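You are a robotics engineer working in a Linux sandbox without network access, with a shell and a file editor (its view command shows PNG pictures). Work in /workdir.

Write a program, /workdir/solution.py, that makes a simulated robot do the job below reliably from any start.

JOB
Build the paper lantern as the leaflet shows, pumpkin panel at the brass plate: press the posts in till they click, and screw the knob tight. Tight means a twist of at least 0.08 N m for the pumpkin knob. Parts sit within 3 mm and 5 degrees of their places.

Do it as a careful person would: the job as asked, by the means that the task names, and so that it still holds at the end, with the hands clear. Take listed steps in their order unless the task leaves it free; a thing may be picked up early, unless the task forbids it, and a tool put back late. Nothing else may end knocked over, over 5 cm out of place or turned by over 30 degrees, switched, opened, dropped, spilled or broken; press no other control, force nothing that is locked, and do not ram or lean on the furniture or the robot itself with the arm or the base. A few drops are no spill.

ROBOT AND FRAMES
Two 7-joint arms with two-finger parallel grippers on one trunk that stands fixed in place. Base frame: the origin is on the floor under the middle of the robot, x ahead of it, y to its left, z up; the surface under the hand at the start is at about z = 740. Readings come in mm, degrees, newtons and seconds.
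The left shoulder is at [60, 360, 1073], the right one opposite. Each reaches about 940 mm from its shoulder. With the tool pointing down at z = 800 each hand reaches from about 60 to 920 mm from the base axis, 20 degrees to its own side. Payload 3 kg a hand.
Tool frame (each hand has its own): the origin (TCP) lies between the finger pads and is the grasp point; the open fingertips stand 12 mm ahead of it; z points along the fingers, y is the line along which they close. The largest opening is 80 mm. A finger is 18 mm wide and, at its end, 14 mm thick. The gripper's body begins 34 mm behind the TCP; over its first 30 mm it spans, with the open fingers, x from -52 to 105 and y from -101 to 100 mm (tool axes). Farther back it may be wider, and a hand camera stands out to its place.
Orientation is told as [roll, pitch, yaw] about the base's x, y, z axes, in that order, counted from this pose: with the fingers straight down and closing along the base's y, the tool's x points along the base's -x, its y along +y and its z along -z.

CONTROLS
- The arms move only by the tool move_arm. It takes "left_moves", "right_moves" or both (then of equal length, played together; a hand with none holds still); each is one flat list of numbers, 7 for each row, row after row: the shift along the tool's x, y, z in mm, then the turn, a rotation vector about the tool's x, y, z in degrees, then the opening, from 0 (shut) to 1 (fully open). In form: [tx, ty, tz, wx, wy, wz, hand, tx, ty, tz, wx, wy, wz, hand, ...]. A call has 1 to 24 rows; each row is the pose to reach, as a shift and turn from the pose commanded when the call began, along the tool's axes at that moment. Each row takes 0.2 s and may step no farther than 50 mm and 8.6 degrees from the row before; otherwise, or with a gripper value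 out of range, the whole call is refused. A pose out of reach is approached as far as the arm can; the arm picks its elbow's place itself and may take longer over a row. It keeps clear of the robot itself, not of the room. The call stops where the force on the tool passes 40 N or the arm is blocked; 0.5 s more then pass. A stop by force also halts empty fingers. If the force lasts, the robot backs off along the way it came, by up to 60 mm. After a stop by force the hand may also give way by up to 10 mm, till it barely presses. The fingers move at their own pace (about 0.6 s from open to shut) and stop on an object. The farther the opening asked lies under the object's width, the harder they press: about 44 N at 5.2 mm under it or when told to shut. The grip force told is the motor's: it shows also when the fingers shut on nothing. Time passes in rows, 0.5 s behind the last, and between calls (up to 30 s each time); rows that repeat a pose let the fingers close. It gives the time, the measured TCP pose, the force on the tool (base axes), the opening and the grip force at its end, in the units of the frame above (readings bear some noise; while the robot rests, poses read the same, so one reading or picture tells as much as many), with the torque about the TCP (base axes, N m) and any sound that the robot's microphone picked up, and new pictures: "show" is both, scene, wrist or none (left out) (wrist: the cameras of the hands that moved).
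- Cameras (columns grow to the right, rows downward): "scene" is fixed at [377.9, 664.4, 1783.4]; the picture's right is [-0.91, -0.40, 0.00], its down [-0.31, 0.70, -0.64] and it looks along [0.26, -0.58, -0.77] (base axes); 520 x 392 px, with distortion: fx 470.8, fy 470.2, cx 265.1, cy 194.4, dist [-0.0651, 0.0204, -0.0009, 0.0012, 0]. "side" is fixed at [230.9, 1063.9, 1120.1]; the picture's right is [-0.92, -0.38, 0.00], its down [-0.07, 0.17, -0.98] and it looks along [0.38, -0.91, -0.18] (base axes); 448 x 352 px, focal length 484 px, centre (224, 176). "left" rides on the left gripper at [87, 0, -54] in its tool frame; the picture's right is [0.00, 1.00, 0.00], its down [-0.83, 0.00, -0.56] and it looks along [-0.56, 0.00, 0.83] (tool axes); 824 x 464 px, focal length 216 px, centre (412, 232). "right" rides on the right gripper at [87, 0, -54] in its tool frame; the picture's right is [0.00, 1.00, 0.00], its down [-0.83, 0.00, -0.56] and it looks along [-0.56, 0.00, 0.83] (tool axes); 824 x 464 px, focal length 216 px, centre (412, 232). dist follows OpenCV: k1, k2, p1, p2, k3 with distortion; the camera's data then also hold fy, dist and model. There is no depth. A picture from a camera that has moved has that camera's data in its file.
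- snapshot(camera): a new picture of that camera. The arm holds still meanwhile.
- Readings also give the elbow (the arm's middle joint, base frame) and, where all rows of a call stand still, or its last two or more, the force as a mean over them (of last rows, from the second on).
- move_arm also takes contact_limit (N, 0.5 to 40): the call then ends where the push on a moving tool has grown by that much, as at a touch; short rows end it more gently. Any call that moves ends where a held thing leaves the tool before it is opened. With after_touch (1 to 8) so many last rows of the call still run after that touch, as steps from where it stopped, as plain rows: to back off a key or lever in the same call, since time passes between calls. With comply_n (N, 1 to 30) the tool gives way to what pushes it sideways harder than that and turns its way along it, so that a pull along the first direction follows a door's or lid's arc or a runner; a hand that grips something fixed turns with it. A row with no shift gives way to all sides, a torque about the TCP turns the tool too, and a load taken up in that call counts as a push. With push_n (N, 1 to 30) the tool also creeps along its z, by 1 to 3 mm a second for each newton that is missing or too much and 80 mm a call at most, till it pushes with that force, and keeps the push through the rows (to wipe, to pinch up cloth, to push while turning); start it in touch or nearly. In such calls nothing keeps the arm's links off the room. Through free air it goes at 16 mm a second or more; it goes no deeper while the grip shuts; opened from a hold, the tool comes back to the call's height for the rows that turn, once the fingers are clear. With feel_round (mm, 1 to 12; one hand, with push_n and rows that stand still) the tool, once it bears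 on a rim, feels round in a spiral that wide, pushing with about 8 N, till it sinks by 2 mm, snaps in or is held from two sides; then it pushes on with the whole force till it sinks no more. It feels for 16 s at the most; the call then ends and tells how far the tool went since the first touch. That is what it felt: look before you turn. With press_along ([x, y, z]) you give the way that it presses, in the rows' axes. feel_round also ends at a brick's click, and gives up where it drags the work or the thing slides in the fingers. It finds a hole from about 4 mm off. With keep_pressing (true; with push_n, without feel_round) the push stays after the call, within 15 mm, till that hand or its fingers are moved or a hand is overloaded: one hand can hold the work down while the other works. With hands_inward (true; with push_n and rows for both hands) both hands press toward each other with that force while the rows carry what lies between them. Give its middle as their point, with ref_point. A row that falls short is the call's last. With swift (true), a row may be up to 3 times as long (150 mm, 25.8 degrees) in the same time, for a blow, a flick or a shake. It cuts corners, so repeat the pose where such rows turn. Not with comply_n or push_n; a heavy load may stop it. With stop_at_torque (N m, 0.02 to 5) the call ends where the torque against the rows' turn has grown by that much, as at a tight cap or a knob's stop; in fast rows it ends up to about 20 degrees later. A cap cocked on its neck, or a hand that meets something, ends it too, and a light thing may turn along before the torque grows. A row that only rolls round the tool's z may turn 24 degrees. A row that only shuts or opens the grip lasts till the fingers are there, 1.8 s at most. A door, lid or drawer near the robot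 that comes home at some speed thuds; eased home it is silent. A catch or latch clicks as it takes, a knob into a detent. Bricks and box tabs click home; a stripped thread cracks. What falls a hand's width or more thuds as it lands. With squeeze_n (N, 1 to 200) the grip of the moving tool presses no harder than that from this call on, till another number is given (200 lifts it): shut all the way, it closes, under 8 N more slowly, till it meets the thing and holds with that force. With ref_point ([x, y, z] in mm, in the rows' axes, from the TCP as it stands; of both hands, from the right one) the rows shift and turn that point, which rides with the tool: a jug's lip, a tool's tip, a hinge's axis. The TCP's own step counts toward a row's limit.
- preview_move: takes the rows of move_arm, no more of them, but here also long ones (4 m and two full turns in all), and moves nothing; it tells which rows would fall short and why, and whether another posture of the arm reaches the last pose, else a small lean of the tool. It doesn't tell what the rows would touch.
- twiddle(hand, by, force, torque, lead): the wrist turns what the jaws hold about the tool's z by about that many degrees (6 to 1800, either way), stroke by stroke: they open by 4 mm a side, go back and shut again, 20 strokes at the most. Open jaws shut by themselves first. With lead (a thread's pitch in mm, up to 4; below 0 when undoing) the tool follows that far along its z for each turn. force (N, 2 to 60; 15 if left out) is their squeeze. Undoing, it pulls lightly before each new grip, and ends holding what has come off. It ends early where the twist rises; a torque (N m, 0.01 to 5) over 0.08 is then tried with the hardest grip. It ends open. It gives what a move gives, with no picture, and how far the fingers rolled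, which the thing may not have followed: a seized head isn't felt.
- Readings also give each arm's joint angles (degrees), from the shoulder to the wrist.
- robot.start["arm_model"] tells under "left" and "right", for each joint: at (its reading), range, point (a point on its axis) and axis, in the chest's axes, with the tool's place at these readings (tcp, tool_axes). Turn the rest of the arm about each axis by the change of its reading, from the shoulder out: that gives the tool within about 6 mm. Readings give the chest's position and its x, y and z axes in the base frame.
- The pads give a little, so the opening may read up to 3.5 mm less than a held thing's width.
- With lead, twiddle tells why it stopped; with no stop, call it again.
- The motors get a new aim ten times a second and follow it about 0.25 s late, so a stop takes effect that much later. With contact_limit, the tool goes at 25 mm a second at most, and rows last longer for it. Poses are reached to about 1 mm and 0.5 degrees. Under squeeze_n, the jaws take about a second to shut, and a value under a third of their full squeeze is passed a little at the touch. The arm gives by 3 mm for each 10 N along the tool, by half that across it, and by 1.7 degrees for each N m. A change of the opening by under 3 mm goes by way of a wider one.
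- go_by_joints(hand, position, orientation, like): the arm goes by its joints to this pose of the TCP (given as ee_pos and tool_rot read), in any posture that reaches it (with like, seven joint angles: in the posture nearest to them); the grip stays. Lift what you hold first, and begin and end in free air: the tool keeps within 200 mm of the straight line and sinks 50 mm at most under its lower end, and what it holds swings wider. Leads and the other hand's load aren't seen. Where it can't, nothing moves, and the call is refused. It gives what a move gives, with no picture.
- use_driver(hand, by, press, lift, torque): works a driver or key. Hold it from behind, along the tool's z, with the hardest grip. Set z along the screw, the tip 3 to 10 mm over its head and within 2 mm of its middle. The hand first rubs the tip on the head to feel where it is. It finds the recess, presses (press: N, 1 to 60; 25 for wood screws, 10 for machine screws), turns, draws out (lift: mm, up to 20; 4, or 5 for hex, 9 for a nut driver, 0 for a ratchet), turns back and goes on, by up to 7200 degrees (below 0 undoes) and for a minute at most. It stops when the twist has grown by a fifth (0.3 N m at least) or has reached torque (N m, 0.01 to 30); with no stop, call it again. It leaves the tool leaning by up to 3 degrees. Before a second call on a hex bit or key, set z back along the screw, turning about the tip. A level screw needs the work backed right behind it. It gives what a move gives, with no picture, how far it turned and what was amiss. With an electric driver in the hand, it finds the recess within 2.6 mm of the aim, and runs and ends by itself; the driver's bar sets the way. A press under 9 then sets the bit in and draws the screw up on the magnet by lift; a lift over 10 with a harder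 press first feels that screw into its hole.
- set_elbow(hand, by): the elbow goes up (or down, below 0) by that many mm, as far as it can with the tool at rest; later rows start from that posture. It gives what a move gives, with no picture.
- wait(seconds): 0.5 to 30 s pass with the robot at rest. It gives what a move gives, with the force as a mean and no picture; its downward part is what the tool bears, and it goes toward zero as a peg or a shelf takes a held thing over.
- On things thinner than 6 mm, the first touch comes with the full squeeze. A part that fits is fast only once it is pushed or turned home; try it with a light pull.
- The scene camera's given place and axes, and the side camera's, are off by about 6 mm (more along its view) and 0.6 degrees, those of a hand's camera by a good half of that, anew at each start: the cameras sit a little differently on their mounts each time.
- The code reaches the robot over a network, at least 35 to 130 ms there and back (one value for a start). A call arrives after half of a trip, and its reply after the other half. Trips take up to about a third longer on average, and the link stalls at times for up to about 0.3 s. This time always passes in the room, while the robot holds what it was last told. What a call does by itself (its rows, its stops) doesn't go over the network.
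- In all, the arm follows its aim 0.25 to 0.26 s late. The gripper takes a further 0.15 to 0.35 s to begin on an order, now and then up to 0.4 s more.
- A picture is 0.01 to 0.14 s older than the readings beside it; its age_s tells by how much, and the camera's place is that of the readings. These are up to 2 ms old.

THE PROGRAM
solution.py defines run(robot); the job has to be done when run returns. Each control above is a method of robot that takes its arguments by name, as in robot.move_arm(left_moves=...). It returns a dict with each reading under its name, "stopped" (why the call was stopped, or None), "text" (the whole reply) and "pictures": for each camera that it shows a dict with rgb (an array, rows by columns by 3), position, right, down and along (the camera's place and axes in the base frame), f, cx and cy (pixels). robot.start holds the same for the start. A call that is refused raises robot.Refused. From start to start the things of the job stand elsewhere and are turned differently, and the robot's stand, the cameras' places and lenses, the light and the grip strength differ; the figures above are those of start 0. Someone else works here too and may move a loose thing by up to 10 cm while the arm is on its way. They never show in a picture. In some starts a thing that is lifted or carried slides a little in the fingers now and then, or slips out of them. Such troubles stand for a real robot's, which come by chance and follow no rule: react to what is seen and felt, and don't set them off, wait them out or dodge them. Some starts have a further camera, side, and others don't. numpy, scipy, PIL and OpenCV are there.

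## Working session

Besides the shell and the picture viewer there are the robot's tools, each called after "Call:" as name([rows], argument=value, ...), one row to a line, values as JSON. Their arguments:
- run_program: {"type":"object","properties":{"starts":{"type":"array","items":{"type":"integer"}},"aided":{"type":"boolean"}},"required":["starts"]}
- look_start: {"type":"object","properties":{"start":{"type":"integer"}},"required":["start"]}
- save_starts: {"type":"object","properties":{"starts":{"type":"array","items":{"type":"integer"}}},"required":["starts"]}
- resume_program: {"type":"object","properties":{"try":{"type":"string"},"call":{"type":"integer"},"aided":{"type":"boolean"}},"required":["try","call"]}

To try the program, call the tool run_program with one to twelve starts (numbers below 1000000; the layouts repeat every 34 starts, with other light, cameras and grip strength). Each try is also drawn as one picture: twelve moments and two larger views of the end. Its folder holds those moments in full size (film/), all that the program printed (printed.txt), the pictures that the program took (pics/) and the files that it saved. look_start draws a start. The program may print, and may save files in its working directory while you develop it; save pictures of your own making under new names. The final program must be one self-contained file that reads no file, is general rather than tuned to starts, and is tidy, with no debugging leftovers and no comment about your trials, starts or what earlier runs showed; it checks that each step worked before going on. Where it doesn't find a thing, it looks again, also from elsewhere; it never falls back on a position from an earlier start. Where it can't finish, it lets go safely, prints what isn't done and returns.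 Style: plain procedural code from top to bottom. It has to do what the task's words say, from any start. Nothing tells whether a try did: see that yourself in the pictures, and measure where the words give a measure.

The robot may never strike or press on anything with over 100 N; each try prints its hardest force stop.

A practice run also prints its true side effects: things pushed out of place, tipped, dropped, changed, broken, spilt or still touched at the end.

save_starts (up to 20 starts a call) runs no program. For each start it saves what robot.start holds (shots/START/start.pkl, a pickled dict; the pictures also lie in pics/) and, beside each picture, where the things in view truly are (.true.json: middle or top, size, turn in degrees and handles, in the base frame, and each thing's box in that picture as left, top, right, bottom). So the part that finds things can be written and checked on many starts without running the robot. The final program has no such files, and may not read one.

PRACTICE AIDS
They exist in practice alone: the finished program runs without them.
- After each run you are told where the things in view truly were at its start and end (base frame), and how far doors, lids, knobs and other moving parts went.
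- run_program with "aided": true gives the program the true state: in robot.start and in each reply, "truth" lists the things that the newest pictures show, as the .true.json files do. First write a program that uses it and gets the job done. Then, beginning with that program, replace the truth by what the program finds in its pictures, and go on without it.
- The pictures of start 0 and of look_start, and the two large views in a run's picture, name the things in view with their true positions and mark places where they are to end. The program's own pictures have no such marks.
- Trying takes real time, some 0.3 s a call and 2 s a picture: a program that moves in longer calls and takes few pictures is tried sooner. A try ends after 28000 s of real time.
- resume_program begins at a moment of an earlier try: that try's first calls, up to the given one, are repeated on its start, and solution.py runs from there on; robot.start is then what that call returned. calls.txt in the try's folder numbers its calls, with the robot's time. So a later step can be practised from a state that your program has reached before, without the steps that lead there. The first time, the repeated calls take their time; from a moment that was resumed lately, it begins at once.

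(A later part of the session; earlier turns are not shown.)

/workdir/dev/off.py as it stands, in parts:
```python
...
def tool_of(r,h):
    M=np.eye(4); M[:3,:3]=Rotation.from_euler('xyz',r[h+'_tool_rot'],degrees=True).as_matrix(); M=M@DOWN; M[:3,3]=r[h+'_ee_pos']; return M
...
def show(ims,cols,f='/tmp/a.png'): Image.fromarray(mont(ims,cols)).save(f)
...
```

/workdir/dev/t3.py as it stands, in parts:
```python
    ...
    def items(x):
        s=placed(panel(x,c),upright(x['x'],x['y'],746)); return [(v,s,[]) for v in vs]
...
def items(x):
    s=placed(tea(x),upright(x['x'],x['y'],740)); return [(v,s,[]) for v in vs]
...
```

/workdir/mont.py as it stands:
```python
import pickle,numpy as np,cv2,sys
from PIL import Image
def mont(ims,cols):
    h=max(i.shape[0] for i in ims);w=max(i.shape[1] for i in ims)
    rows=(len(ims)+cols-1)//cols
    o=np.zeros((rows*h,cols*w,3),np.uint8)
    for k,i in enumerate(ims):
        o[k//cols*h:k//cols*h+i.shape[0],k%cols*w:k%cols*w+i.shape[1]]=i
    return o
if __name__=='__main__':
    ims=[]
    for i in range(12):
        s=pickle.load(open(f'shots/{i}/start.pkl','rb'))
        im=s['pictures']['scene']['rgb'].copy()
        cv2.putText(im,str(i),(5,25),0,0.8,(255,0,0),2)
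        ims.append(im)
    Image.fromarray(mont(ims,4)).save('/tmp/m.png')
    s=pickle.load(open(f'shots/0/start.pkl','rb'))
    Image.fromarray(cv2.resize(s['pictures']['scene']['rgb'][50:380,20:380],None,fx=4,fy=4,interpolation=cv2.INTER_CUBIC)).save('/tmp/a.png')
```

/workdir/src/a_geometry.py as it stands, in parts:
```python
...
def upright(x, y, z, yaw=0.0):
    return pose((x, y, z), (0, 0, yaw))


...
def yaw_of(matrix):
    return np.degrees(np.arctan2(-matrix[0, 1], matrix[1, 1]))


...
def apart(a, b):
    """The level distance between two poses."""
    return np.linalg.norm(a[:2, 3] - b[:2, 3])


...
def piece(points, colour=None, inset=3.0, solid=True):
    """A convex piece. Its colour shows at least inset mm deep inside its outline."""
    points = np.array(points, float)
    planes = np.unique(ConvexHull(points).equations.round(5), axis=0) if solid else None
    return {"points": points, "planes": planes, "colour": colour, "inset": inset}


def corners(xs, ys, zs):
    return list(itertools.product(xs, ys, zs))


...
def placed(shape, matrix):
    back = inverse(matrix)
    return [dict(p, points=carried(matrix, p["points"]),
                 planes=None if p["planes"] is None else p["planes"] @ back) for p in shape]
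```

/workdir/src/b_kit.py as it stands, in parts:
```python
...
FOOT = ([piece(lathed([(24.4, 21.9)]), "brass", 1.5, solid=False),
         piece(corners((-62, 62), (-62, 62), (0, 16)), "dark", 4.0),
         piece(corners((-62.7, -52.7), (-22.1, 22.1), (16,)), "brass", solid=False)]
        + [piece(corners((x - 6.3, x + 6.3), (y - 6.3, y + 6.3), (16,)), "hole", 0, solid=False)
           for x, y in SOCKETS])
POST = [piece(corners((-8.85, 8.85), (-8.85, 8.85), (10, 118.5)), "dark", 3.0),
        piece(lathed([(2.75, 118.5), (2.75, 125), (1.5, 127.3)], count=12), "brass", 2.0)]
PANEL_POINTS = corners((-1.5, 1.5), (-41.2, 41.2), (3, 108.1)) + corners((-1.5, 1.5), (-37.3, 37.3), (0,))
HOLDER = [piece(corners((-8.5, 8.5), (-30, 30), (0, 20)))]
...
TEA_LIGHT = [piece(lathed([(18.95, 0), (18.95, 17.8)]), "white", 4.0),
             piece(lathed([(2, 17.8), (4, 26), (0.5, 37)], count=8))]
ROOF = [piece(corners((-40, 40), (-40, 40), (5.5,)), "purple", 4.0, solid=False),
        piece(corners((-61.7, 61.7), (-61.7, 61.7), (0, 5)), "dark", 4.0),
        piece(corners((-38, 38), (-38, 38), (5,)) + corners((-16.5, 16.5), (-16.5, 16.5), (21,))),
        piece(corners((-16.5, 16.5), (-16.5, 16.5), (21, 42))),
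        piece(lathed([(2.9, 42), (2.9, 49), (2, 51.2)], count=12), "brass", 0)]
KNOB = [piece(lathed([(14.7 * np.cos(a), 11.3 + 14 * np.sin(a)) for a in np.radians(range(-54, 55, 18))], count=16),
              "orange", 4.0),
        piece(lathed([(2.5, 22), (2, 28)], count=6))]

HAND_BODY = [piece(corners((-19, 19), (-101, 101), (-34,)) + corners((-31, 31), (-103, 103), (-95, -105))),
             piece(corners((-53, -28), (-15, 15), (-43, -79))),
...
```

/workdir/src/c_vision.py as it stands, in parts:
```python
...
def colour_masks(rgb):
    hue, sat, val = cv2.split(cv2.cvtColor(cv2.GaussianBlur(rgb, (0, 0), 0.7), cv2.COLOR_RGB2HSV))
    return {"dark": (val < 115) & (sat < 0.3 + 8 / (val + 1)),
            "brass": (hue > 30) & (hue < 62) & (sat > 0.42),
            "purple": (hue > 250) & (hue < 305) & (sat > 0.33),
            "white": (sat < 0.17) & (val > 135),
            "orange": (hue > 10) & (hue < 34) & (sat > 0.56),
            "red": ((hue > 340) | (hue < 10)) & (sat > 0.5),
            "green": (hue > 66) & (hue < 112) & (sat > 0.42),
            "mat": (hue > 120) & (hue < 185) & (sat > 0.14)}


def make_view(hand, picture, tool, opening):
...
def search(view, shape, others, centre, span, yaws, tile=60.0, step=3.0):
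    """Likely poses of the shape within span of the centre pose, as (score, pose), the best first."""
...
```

```bash
cd /workdir/dev; cat >> off.py <<'E'
import json
def SV(i,h):
    s=pickle.load(open(f'/workdir/shots/{i}/start.pkl','rb'))
    v=make_view(h,s['pictures'][h],tool_of(s,h),80)
    v['truth']=json.load(open(f'/workdir/shots/{i}/pics/000_{h}.true.json'))['things']
    return v
def u8(v): return np.clip(v['rgb'],0,255).astype(np.uint8)
def maskpic(v):
    o=np.full(v['rgb'].shape,128,np.uint8)
    for k,c in (('mat',(100,170,140)),('dark',(0,0,0)),('white',(255,255,255)),('brass',(255,255,0)),('orange',(255,128,0)),('red',(255,0,0)),('green',(0,255,0)),('purple',(160,0,255))): o[v['masks'][k]]=c
    return o
E
python - <<'E'
from off import *
ims=[]
for i,h in ((7,'right'),(25,'left'),(27,'right'),(14,'right')):
    v=SV(i,h); ims+=[u8(v),maskpic(v)]
show(ims,2)
E
```

```text
(no output)
```

View /tmp/a.png

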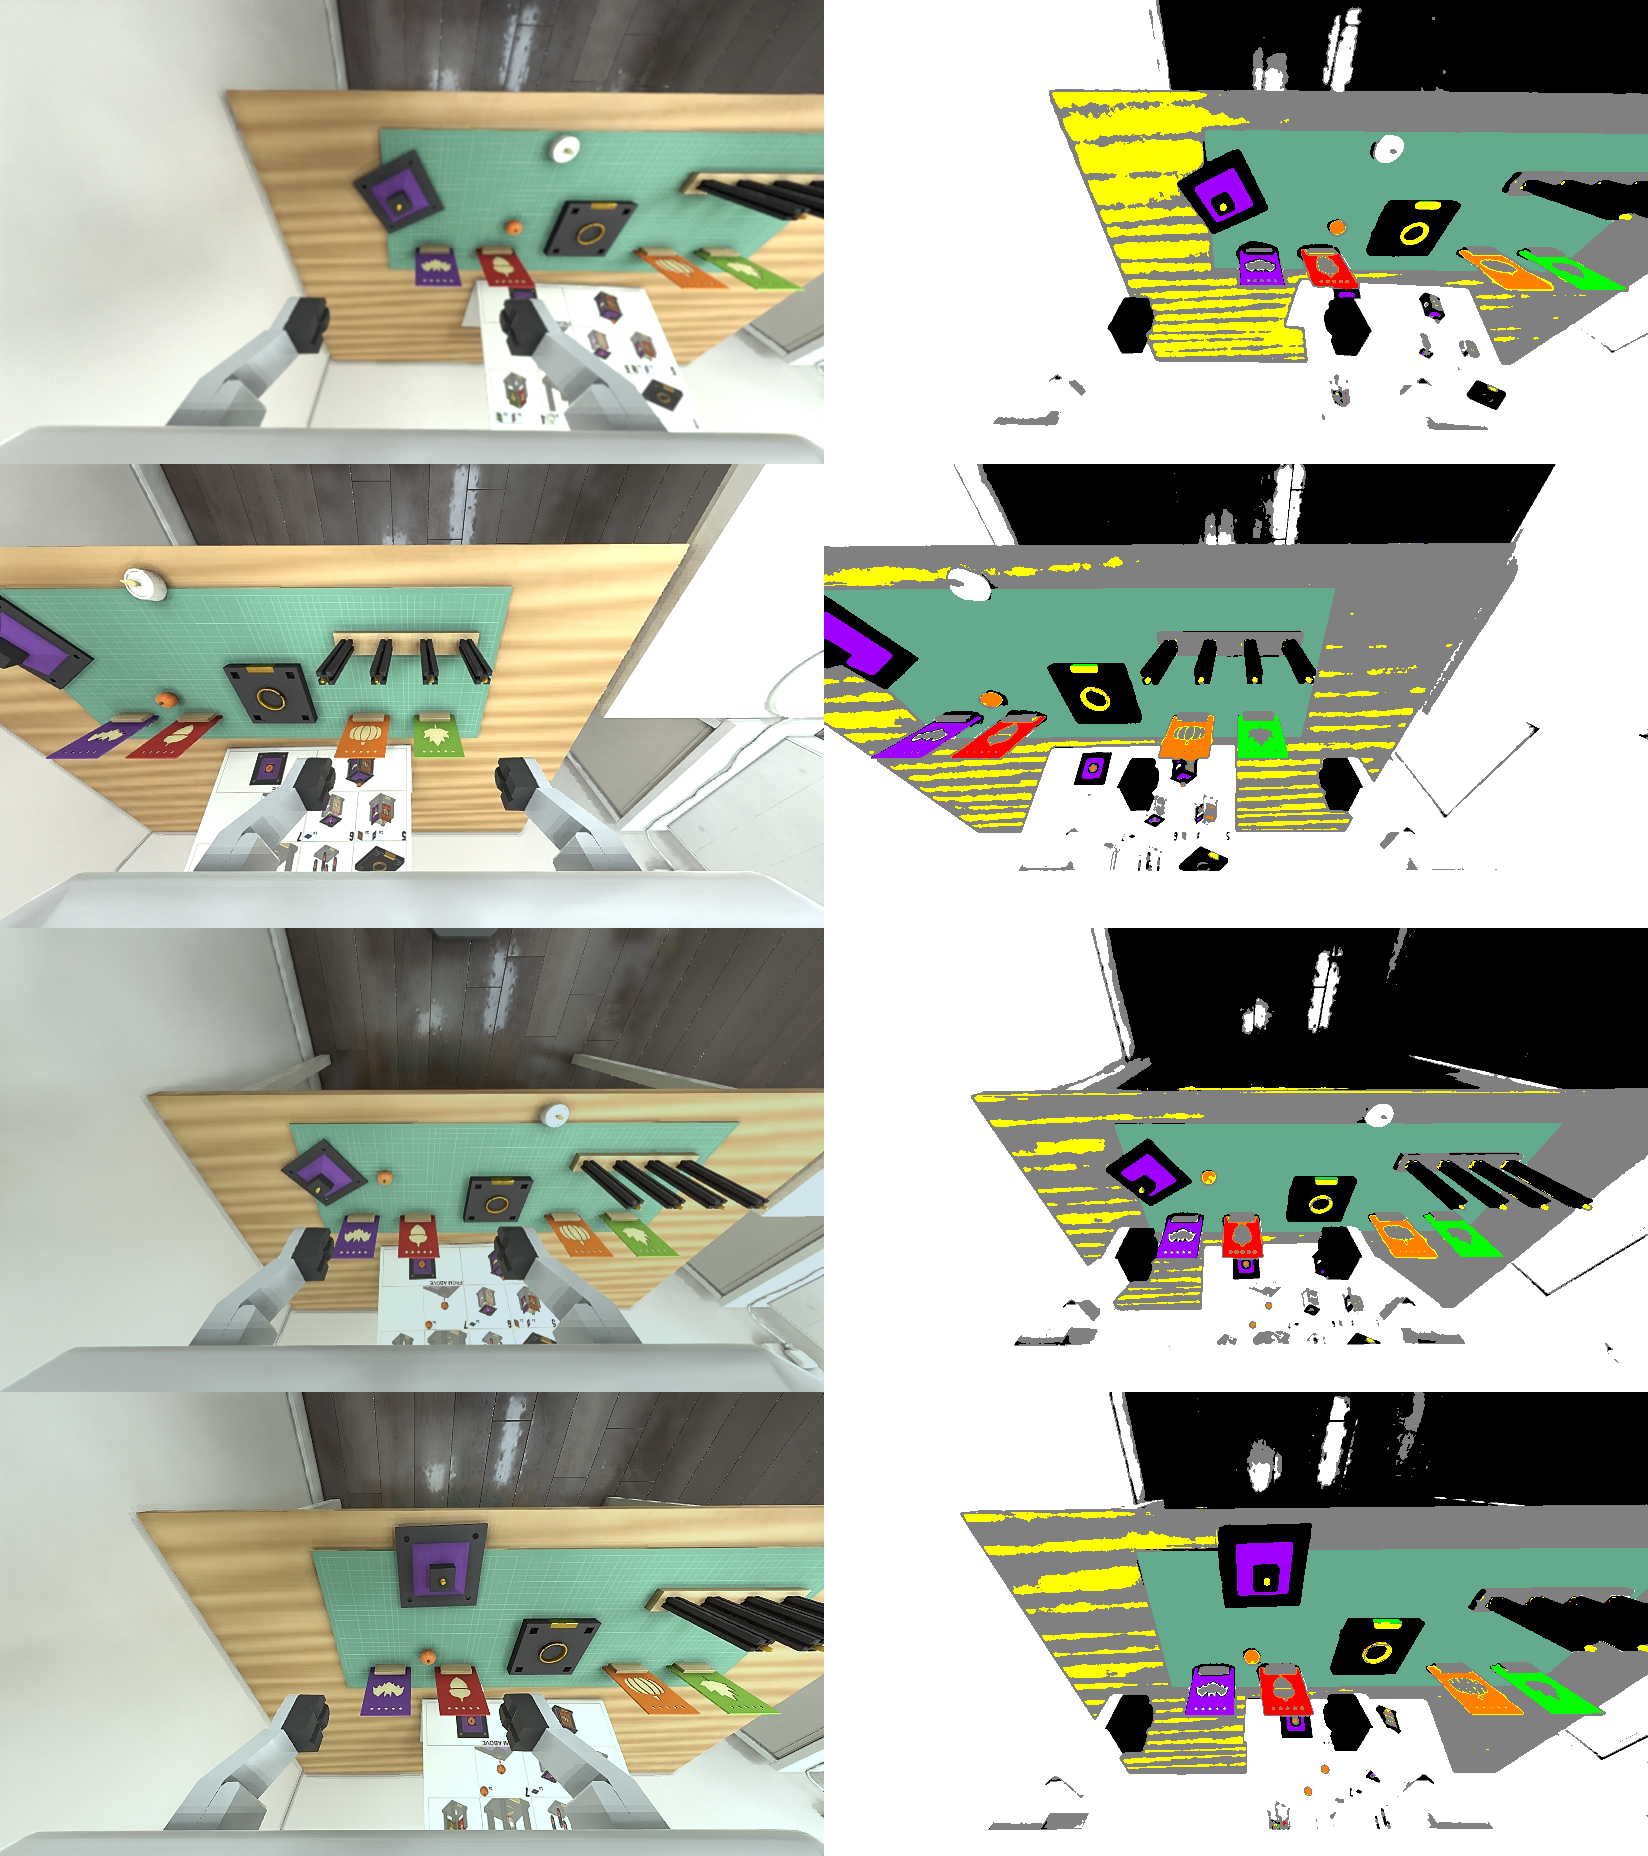

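```bash
cd /workdir; python - <<'E'
s=open('src/b_kit.py').read()
s=s.replace('''HAND_BODY =''','''LEAFLET = [piece(corners((0,), (-210, 210), (0,)) + corners((172,), (-210, 210), (265,))
                 + corners((193,), (-200, 200), (0,)), "white", 8.0)]

HAND_BODY =''',1).replace('''count=6))]

LEAFLET''','''count=6))]
LEAFLET''')
open('src/b_kit.py','w').write(s)
s=open('src/c_vision.py').read()
s=s.replace('(hue < 62) & (sat > 0.42)','(hue < 70) & (sat > 0.5)').replace('"green": (hue > 66)','"green": (hue > 70)')
open('src/c_vision.py','w').write(s)
E
cd dev; cat > t4.py <<'E'
from off import *
import time
def panel(c): return [piece(PANEL_POINTS,c)]+HOLDER
K={'pumpkin lantern':(panel('orange'),[0],746,'left'),'leaf lantern':(panel('green'),[0],746,'left'),'acorn':(panel('red'),[0],746,'right'),'bat':(panel('purple'),[0],746,'right'),
 'post':(POST,[0],748,'left'),'foot':(FOOT,range(0,360,15),746,'right'),'roof':(ROOF,range(0,90,10),746,'right'),'knob':(KNOB,[0],746,'right'),'tea':(TEA_LIGHT,[0],744,'right'),'leaflet':(LEAFLET,[0],740,'right')}
for i in map(int,sys.argv[1:]):
    V={h:SV(i,h) for h in ('left','right')}; oth=[]; line=f'{i:2d}'
    for n,(sh,yaws,z,h) in K.items():
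        v=V[h]; t0=time.time()
        f=search(v,sh,oth,upright(720 if n!='leaflet' else 930,0,z),(240,540) if n!='leaflet' else (90,300),yaws)
        T=[t['centre'] for t in v['truth'] if n in t['name']]
        keep=[]
        for s,M in f:
            if all(apart(M,k[1])>35 for k in keep): keep.append((s,M))
        m=4 if n=='post' else 1
        if not keep: line+=f' | {n[:4]} none'; continue
        e=[min([np.linalg.norm(M[:2,3]-c[:2]) for c in T]+[999]) for s,M in keep[:m]]
        line+=f' | {n[:4]} {keep[min(m,len(keep))-1][0]:.2f}/{keep[m][0] if len(keep)>m else 0:.2f} e{max(e):.0f} {time.time()-t0:.1f}s'
        if n=='leaflet': line+=str(keep[0][1][:2,3])
        if n=='foot': line+=f' y{yaw_of(keep[0][1]):.0f}'
        for s,M in keep[:m]:
            if s>.45: oth+=placed(sh,M)
    print(line,flush=True)
E
(python t4.py $(seq 0 2 33) > /tmp/o1 &  python t4.py $(seq 1 2 33) >/tmp/o2; wait); sort -n /tmp/o1 /tmp/o2
```

```text
Still running in the background as job /tmp/bash_jobs.1000/c1ca21e4ac9d (pid 2743).
```

```bash
sort -n /tmp/o1 /tmp/o2; top -bn1 | head -12
```

```text
 0 | pump 0.56/0.53 e124 0.8s | leaf 0.12/0.12 e256 0.2s | acor 0.77/0.36 e6 0.4s | bat 0.68/0.34 e5 0.5s | post 0.60/0.46 e61 0.8s | foot 0.89/0.65 e2 53.8s y-0 | roof 0.99/0.50 e4 7.2s | knob 0.79/0.53 e3 1.1s | tea 0.76/0.45 e5 1.0s | leaf 0.80/0.33 e999 0.6s[976.5  30. ]
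 1 | pump 0.74/0.31 e1 0.8s | leaf 0.94/0.26 e3 0.5s | acor 0.69/0.35 e5 0.4s | bat 0.74/0.47 e4 0.5s | post 0.76/0.40 e5 0.6s | foot 0.86/0.35 e6 58.1s y-0 | roof 0.92/0.78 e5 9.8s | knob 0.87/0.57 e5 1.4s | tea 0.87/0.58 e9 1.2s | leaf 0.57/0.49 e999 0.7s[915. -12.]
 2 | pump 0.68/0.34 e3 0.9s | leaf 0.90/0.43 e1 0.4s | acor 0.88/0.33 e9 0.3s | bat 0.87/0.48 e8 0.6s | post 0.69/0.42 e3 0.8s | foot 0.88/0.45 e11 47.1s y-0 | roof 1.00/0.81 e9 9.5s | knob 0.87/0.58 e8 1.1s | tea 0.79/0.53 e4 0.8s | leaf 0.67/0.31 e999 0.8s[ 901.5 -114. ]
 3 | pump 0.89/0.38 e6 0.7s | leaf 0.94/0.22 e8 0.4s | acor 0.87/0.32 e13 0.3s | bat 1.00/0.38 e7 0.6s | post 0.68/0.48 e5 0.8s | foot 0.85/0.51 e6 57.6s y-0 | roof 0.84/0.77 e4 7.8s | knob 0.87/0.47 e6 1.4s | tea 0.90/0.53 e15 1.1s | leaf 0.56/0.33 e999 0.7s[ 900. -162.]
 4 | pump 0.95/0.35 e7 0.7s | leaf 0.95/0.43 e11 0.5s | acor 0.76/0.36 e4 0.4s | bat 0.76/0.32 e3 0.6s | post 0.74/0.65 e11 0.8s | foot 0.89/0.49 e6 61.9s y-0 | roof 0.94/0.63 e1 8.5s | knob 0.72/0.43 e1 1.2s | tea 0.45/0.45 e524 1.4s | leaf 0.78/0.58 e999 0.5s[901.5  -6. ]
 5 | pump 0.62/0.50 e548 1.0s | leaf 0.09/0.07 e282 0.3s | acor 0.78/0.48 e4 0.4s | bat 0.86/0.48 e4 0.5s | post 0.57/0.36 e16 0.8s | foot 0.86/0.63 e999 89.2s y180 | roof 0.88/0.53 e5 6.4s | knob 0.58/0.51 e2 1.5s | tea 0.87/0.53 e3 1.5s | leaf 0.68/0.42 e999 0.5s[ 972. -162.]
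 6 | pump 1.00/0.44 e4 0.6s | leaf 1.00/0.21 e5 0.5s | acor 0.72/0.28 e19 0.3s | bat 0.61/0.47 e8 0.5s | post 0.81/0.50 e4 0.7s | foot 0.86/0.50 e6 55.8s y-0 | roof 0.98/0.67 e3 9.5s | knob 0.83/0.53 e2 1.3s | tea 0.62/0.55 e7 1.2s | leaf 0.51/0.44 e100 0.7s[894.   3.]
 7 | pump 1.00/0.37 e0 0.8s | leaf 1.00/0.30 e6 0.5s | acor 0.70/0.60 e7 0.4s | bat 0.74/0.42 e4 0.5s | post 0.73/0.50 e3 0.8s | foot 0.92/0.55 e6 53.0s y-0 | roof 0.94/0.45 e3 10.7s | knob 0.87/0.61 e5 1.1s | tea 0.87/0.53 e11 1.1s | leaf 0.51/0.37 e999 0.7s[922.5  27. ]
 8 | pump 1.00/0.29 e5 0.7s | leaf 1.00/0.42 e4 0.4s | acor 0.56/0.56 e4 0.4s | bat 0.61/0.59 e33 0.5s | post 0.85/0.41 e3 0.9s | foot 0.86/0.59 e4 75.7s y-0 | roof 0.98/0.52 e3 6.1s | knob 0.51/0.50 e6 1.2s | tea 0.79/0.53 e6 1.3s | leaf 0.71/0.50 e999 0.5s[ 942. -105.]
 9 | pump 0.76/0.33 e8 0.8s | leaf 0.95/0.26 e7 0.3s | acor 0.76/0.31 e4 0.4s | bat 0.82/0.39 e5 0.6s | post 0.73/0.46 e3 0.6s | foot 0.71/0.46 e2 62.2s y-0 | roof 0.96/0.69 e5 7.6s | knob 0.87/0.67 e5 1.2s | tea 0.87/0.45 e2 1.2s | leaf 0.50/0.38 e999 0.6s[897. -87.]
10 | pump 0.80/0.35 e3 0.8s | leaf 1.00/0.30 e6 0.4s | acor 0.75/0.35 e2 0.3s | bat 0.65/0.33 e5 0.4s | post 0.65/0.43 e3 0.6s | foot 0.88/0.44 e6 56.3s y-0 | roof 0.85/0.53 e4 7.3s | knob 0.79/0.51 e2 1.1s | tea 0.79/0.52 e5 1.1s | leaf 0.58/0.41 e999 0.6s[903.  51.]
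11 | pump 1.00/0.29 e5 0.6s | leaf 1.00/0.28 e7 0.3s | acor 0.83/0.38 e2 0.4s | bat 0.84/0.42 e0 0.5s | post 0.69/0.44 e6 0.8s | foot 0.86/0.39 e6 45.4s y-0 | roof 0.84/0.61 e1 8.7s | knob 0.79/0.53 e3 1.2s | tea 0.87/0.53 e6 1.1s | leaf 0.68/0.44 e999 0.6s[906.   97.5]
12 | pump 0.95/0.33 e10 0.8s | leaf 1.00/0.30 e10 0.3s | acor 0.58/0.21 e3 0.3s | bat 0.58/0.47 e2 0.4s | post 0.77/0.46 e11 0.7s | foot 0.83/0.38 e5 57.0s y-0 | roof 0.90/0.44 e4 7.2s | knob 0.87/0.53 e4 1.2s | tea 0.90/0.73 e8 1.1s | leaf 0.44/0.40 e999 0.8s[945.   -7.5]
13 | pump 0.89/0.36 e5 0.7s | leaf 1.00/0.26 e4 0.4s | acor 0.86/0.48 e7 0.6s | bat 0.87/0.47 e2 0.5s | post 0.78/0.46 e8 0.9s | foot 0.86/0.58 e3 82.8s y-90 | roof 0.92/0.62 e3 8.1s | knob 0.79/0.42 e3 1.1s | tea 0.87/0.45 e4 1.3s | leaf 0.97/0.72 e999 0.4s[ 966.  -124.5]
14 | pump 0.95/0.30 e3 0.7s | leaf 1.00/0.36 e6 0.4s | acor 0.95/0.36 e6 0.3s | bat 0.95/0.57 e4 0.6s | post 0.68/0.55 e5 0.7s | foot 0.81/0.45 e3 56.3s y-0 | roof 0.91/0.65 e1 9.3s | knob 0.87/0.51 e1 1.3s | tea 0.68/0.52 e110 1.1s | leaf 0.72/0.42 e999 0.5s[900. -33.]
15 | pump 0.67/0.67 e24 0.9s | leaf 0.25/0.16 e27 0.3s | acor 0.66/0.29 e33 0.3s | bat 0.58/0.47 e3 0.5s | post 0.61/0.37 e5 0.7s | foot 0.85/0.50 e999 42.3s y-0 | roof 0.92/0.55 e0 6.9s | knob 0.72/0.53 e1 1.1s | tea 0.87/0.47 e2 1.1s | leaf 0.61/0.47 e999 0.6s[900. -42.]
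16 | pump 0.78/0.35 e7 0.6s | leaf 0.82/0.24 e6 0.4s | acor 0.60/0.58 e37 0.3s | bat 0.70/0.35 e3 0.5s | post 0.46/0.45 e8 0.6s | foot 0.87/0.44 e4 52.6s y-0 | roof 0.97/0.73 e3 6.0s | knob 0.72/0.50 e0 1.0s | tea 0.87/0.50 e2 1.1s | leaf 0.84/0.53 e999 0.5s[978.  45.]
top - 02:24:24 up  3:41,  0 users,  load average: 2.02, 1.87, 1.16
Tasks: 84 total, 3 running, 81 sleep, 0 d-sleep, 0 stopped, 0 zombie
%Cpu(s): 62.3 us,  1.9 sy,  0.0 ni,  0.0 id,  0.0 wa,  0.0 hi,  0.0 si, 35.8 st 
MiB Mem :   3984.8 total,   3584.9 free,    453.7 used,    139.1 buff/cache     
MiB Swap:      0.0 total,      0.0 free,      0.0 used.   3531.0 avail Mem 

  PID USER      PR  NI    VIRT    RES    SHR S  %CPU  %MEM     TIME+ COMMAND
 2751 agent     20   0  606668 141992  49240 R  76.3   3.5   7:08.77 python3.13
 2748 agent     20   0  606652 141972  49280 R  57.2   3.5   7:02.85 python3.13
  442 root      20   0   37340  21972   5640 S   4.8   0.5   4:00.23 python3.13
    1 root      10 -10   67468  13092  10088 S   0.0   0.3   1:07.07 process_a+
    2 root      20   0       0      0      0 S   0.0   0.0   0:00.00 kthreadd
```

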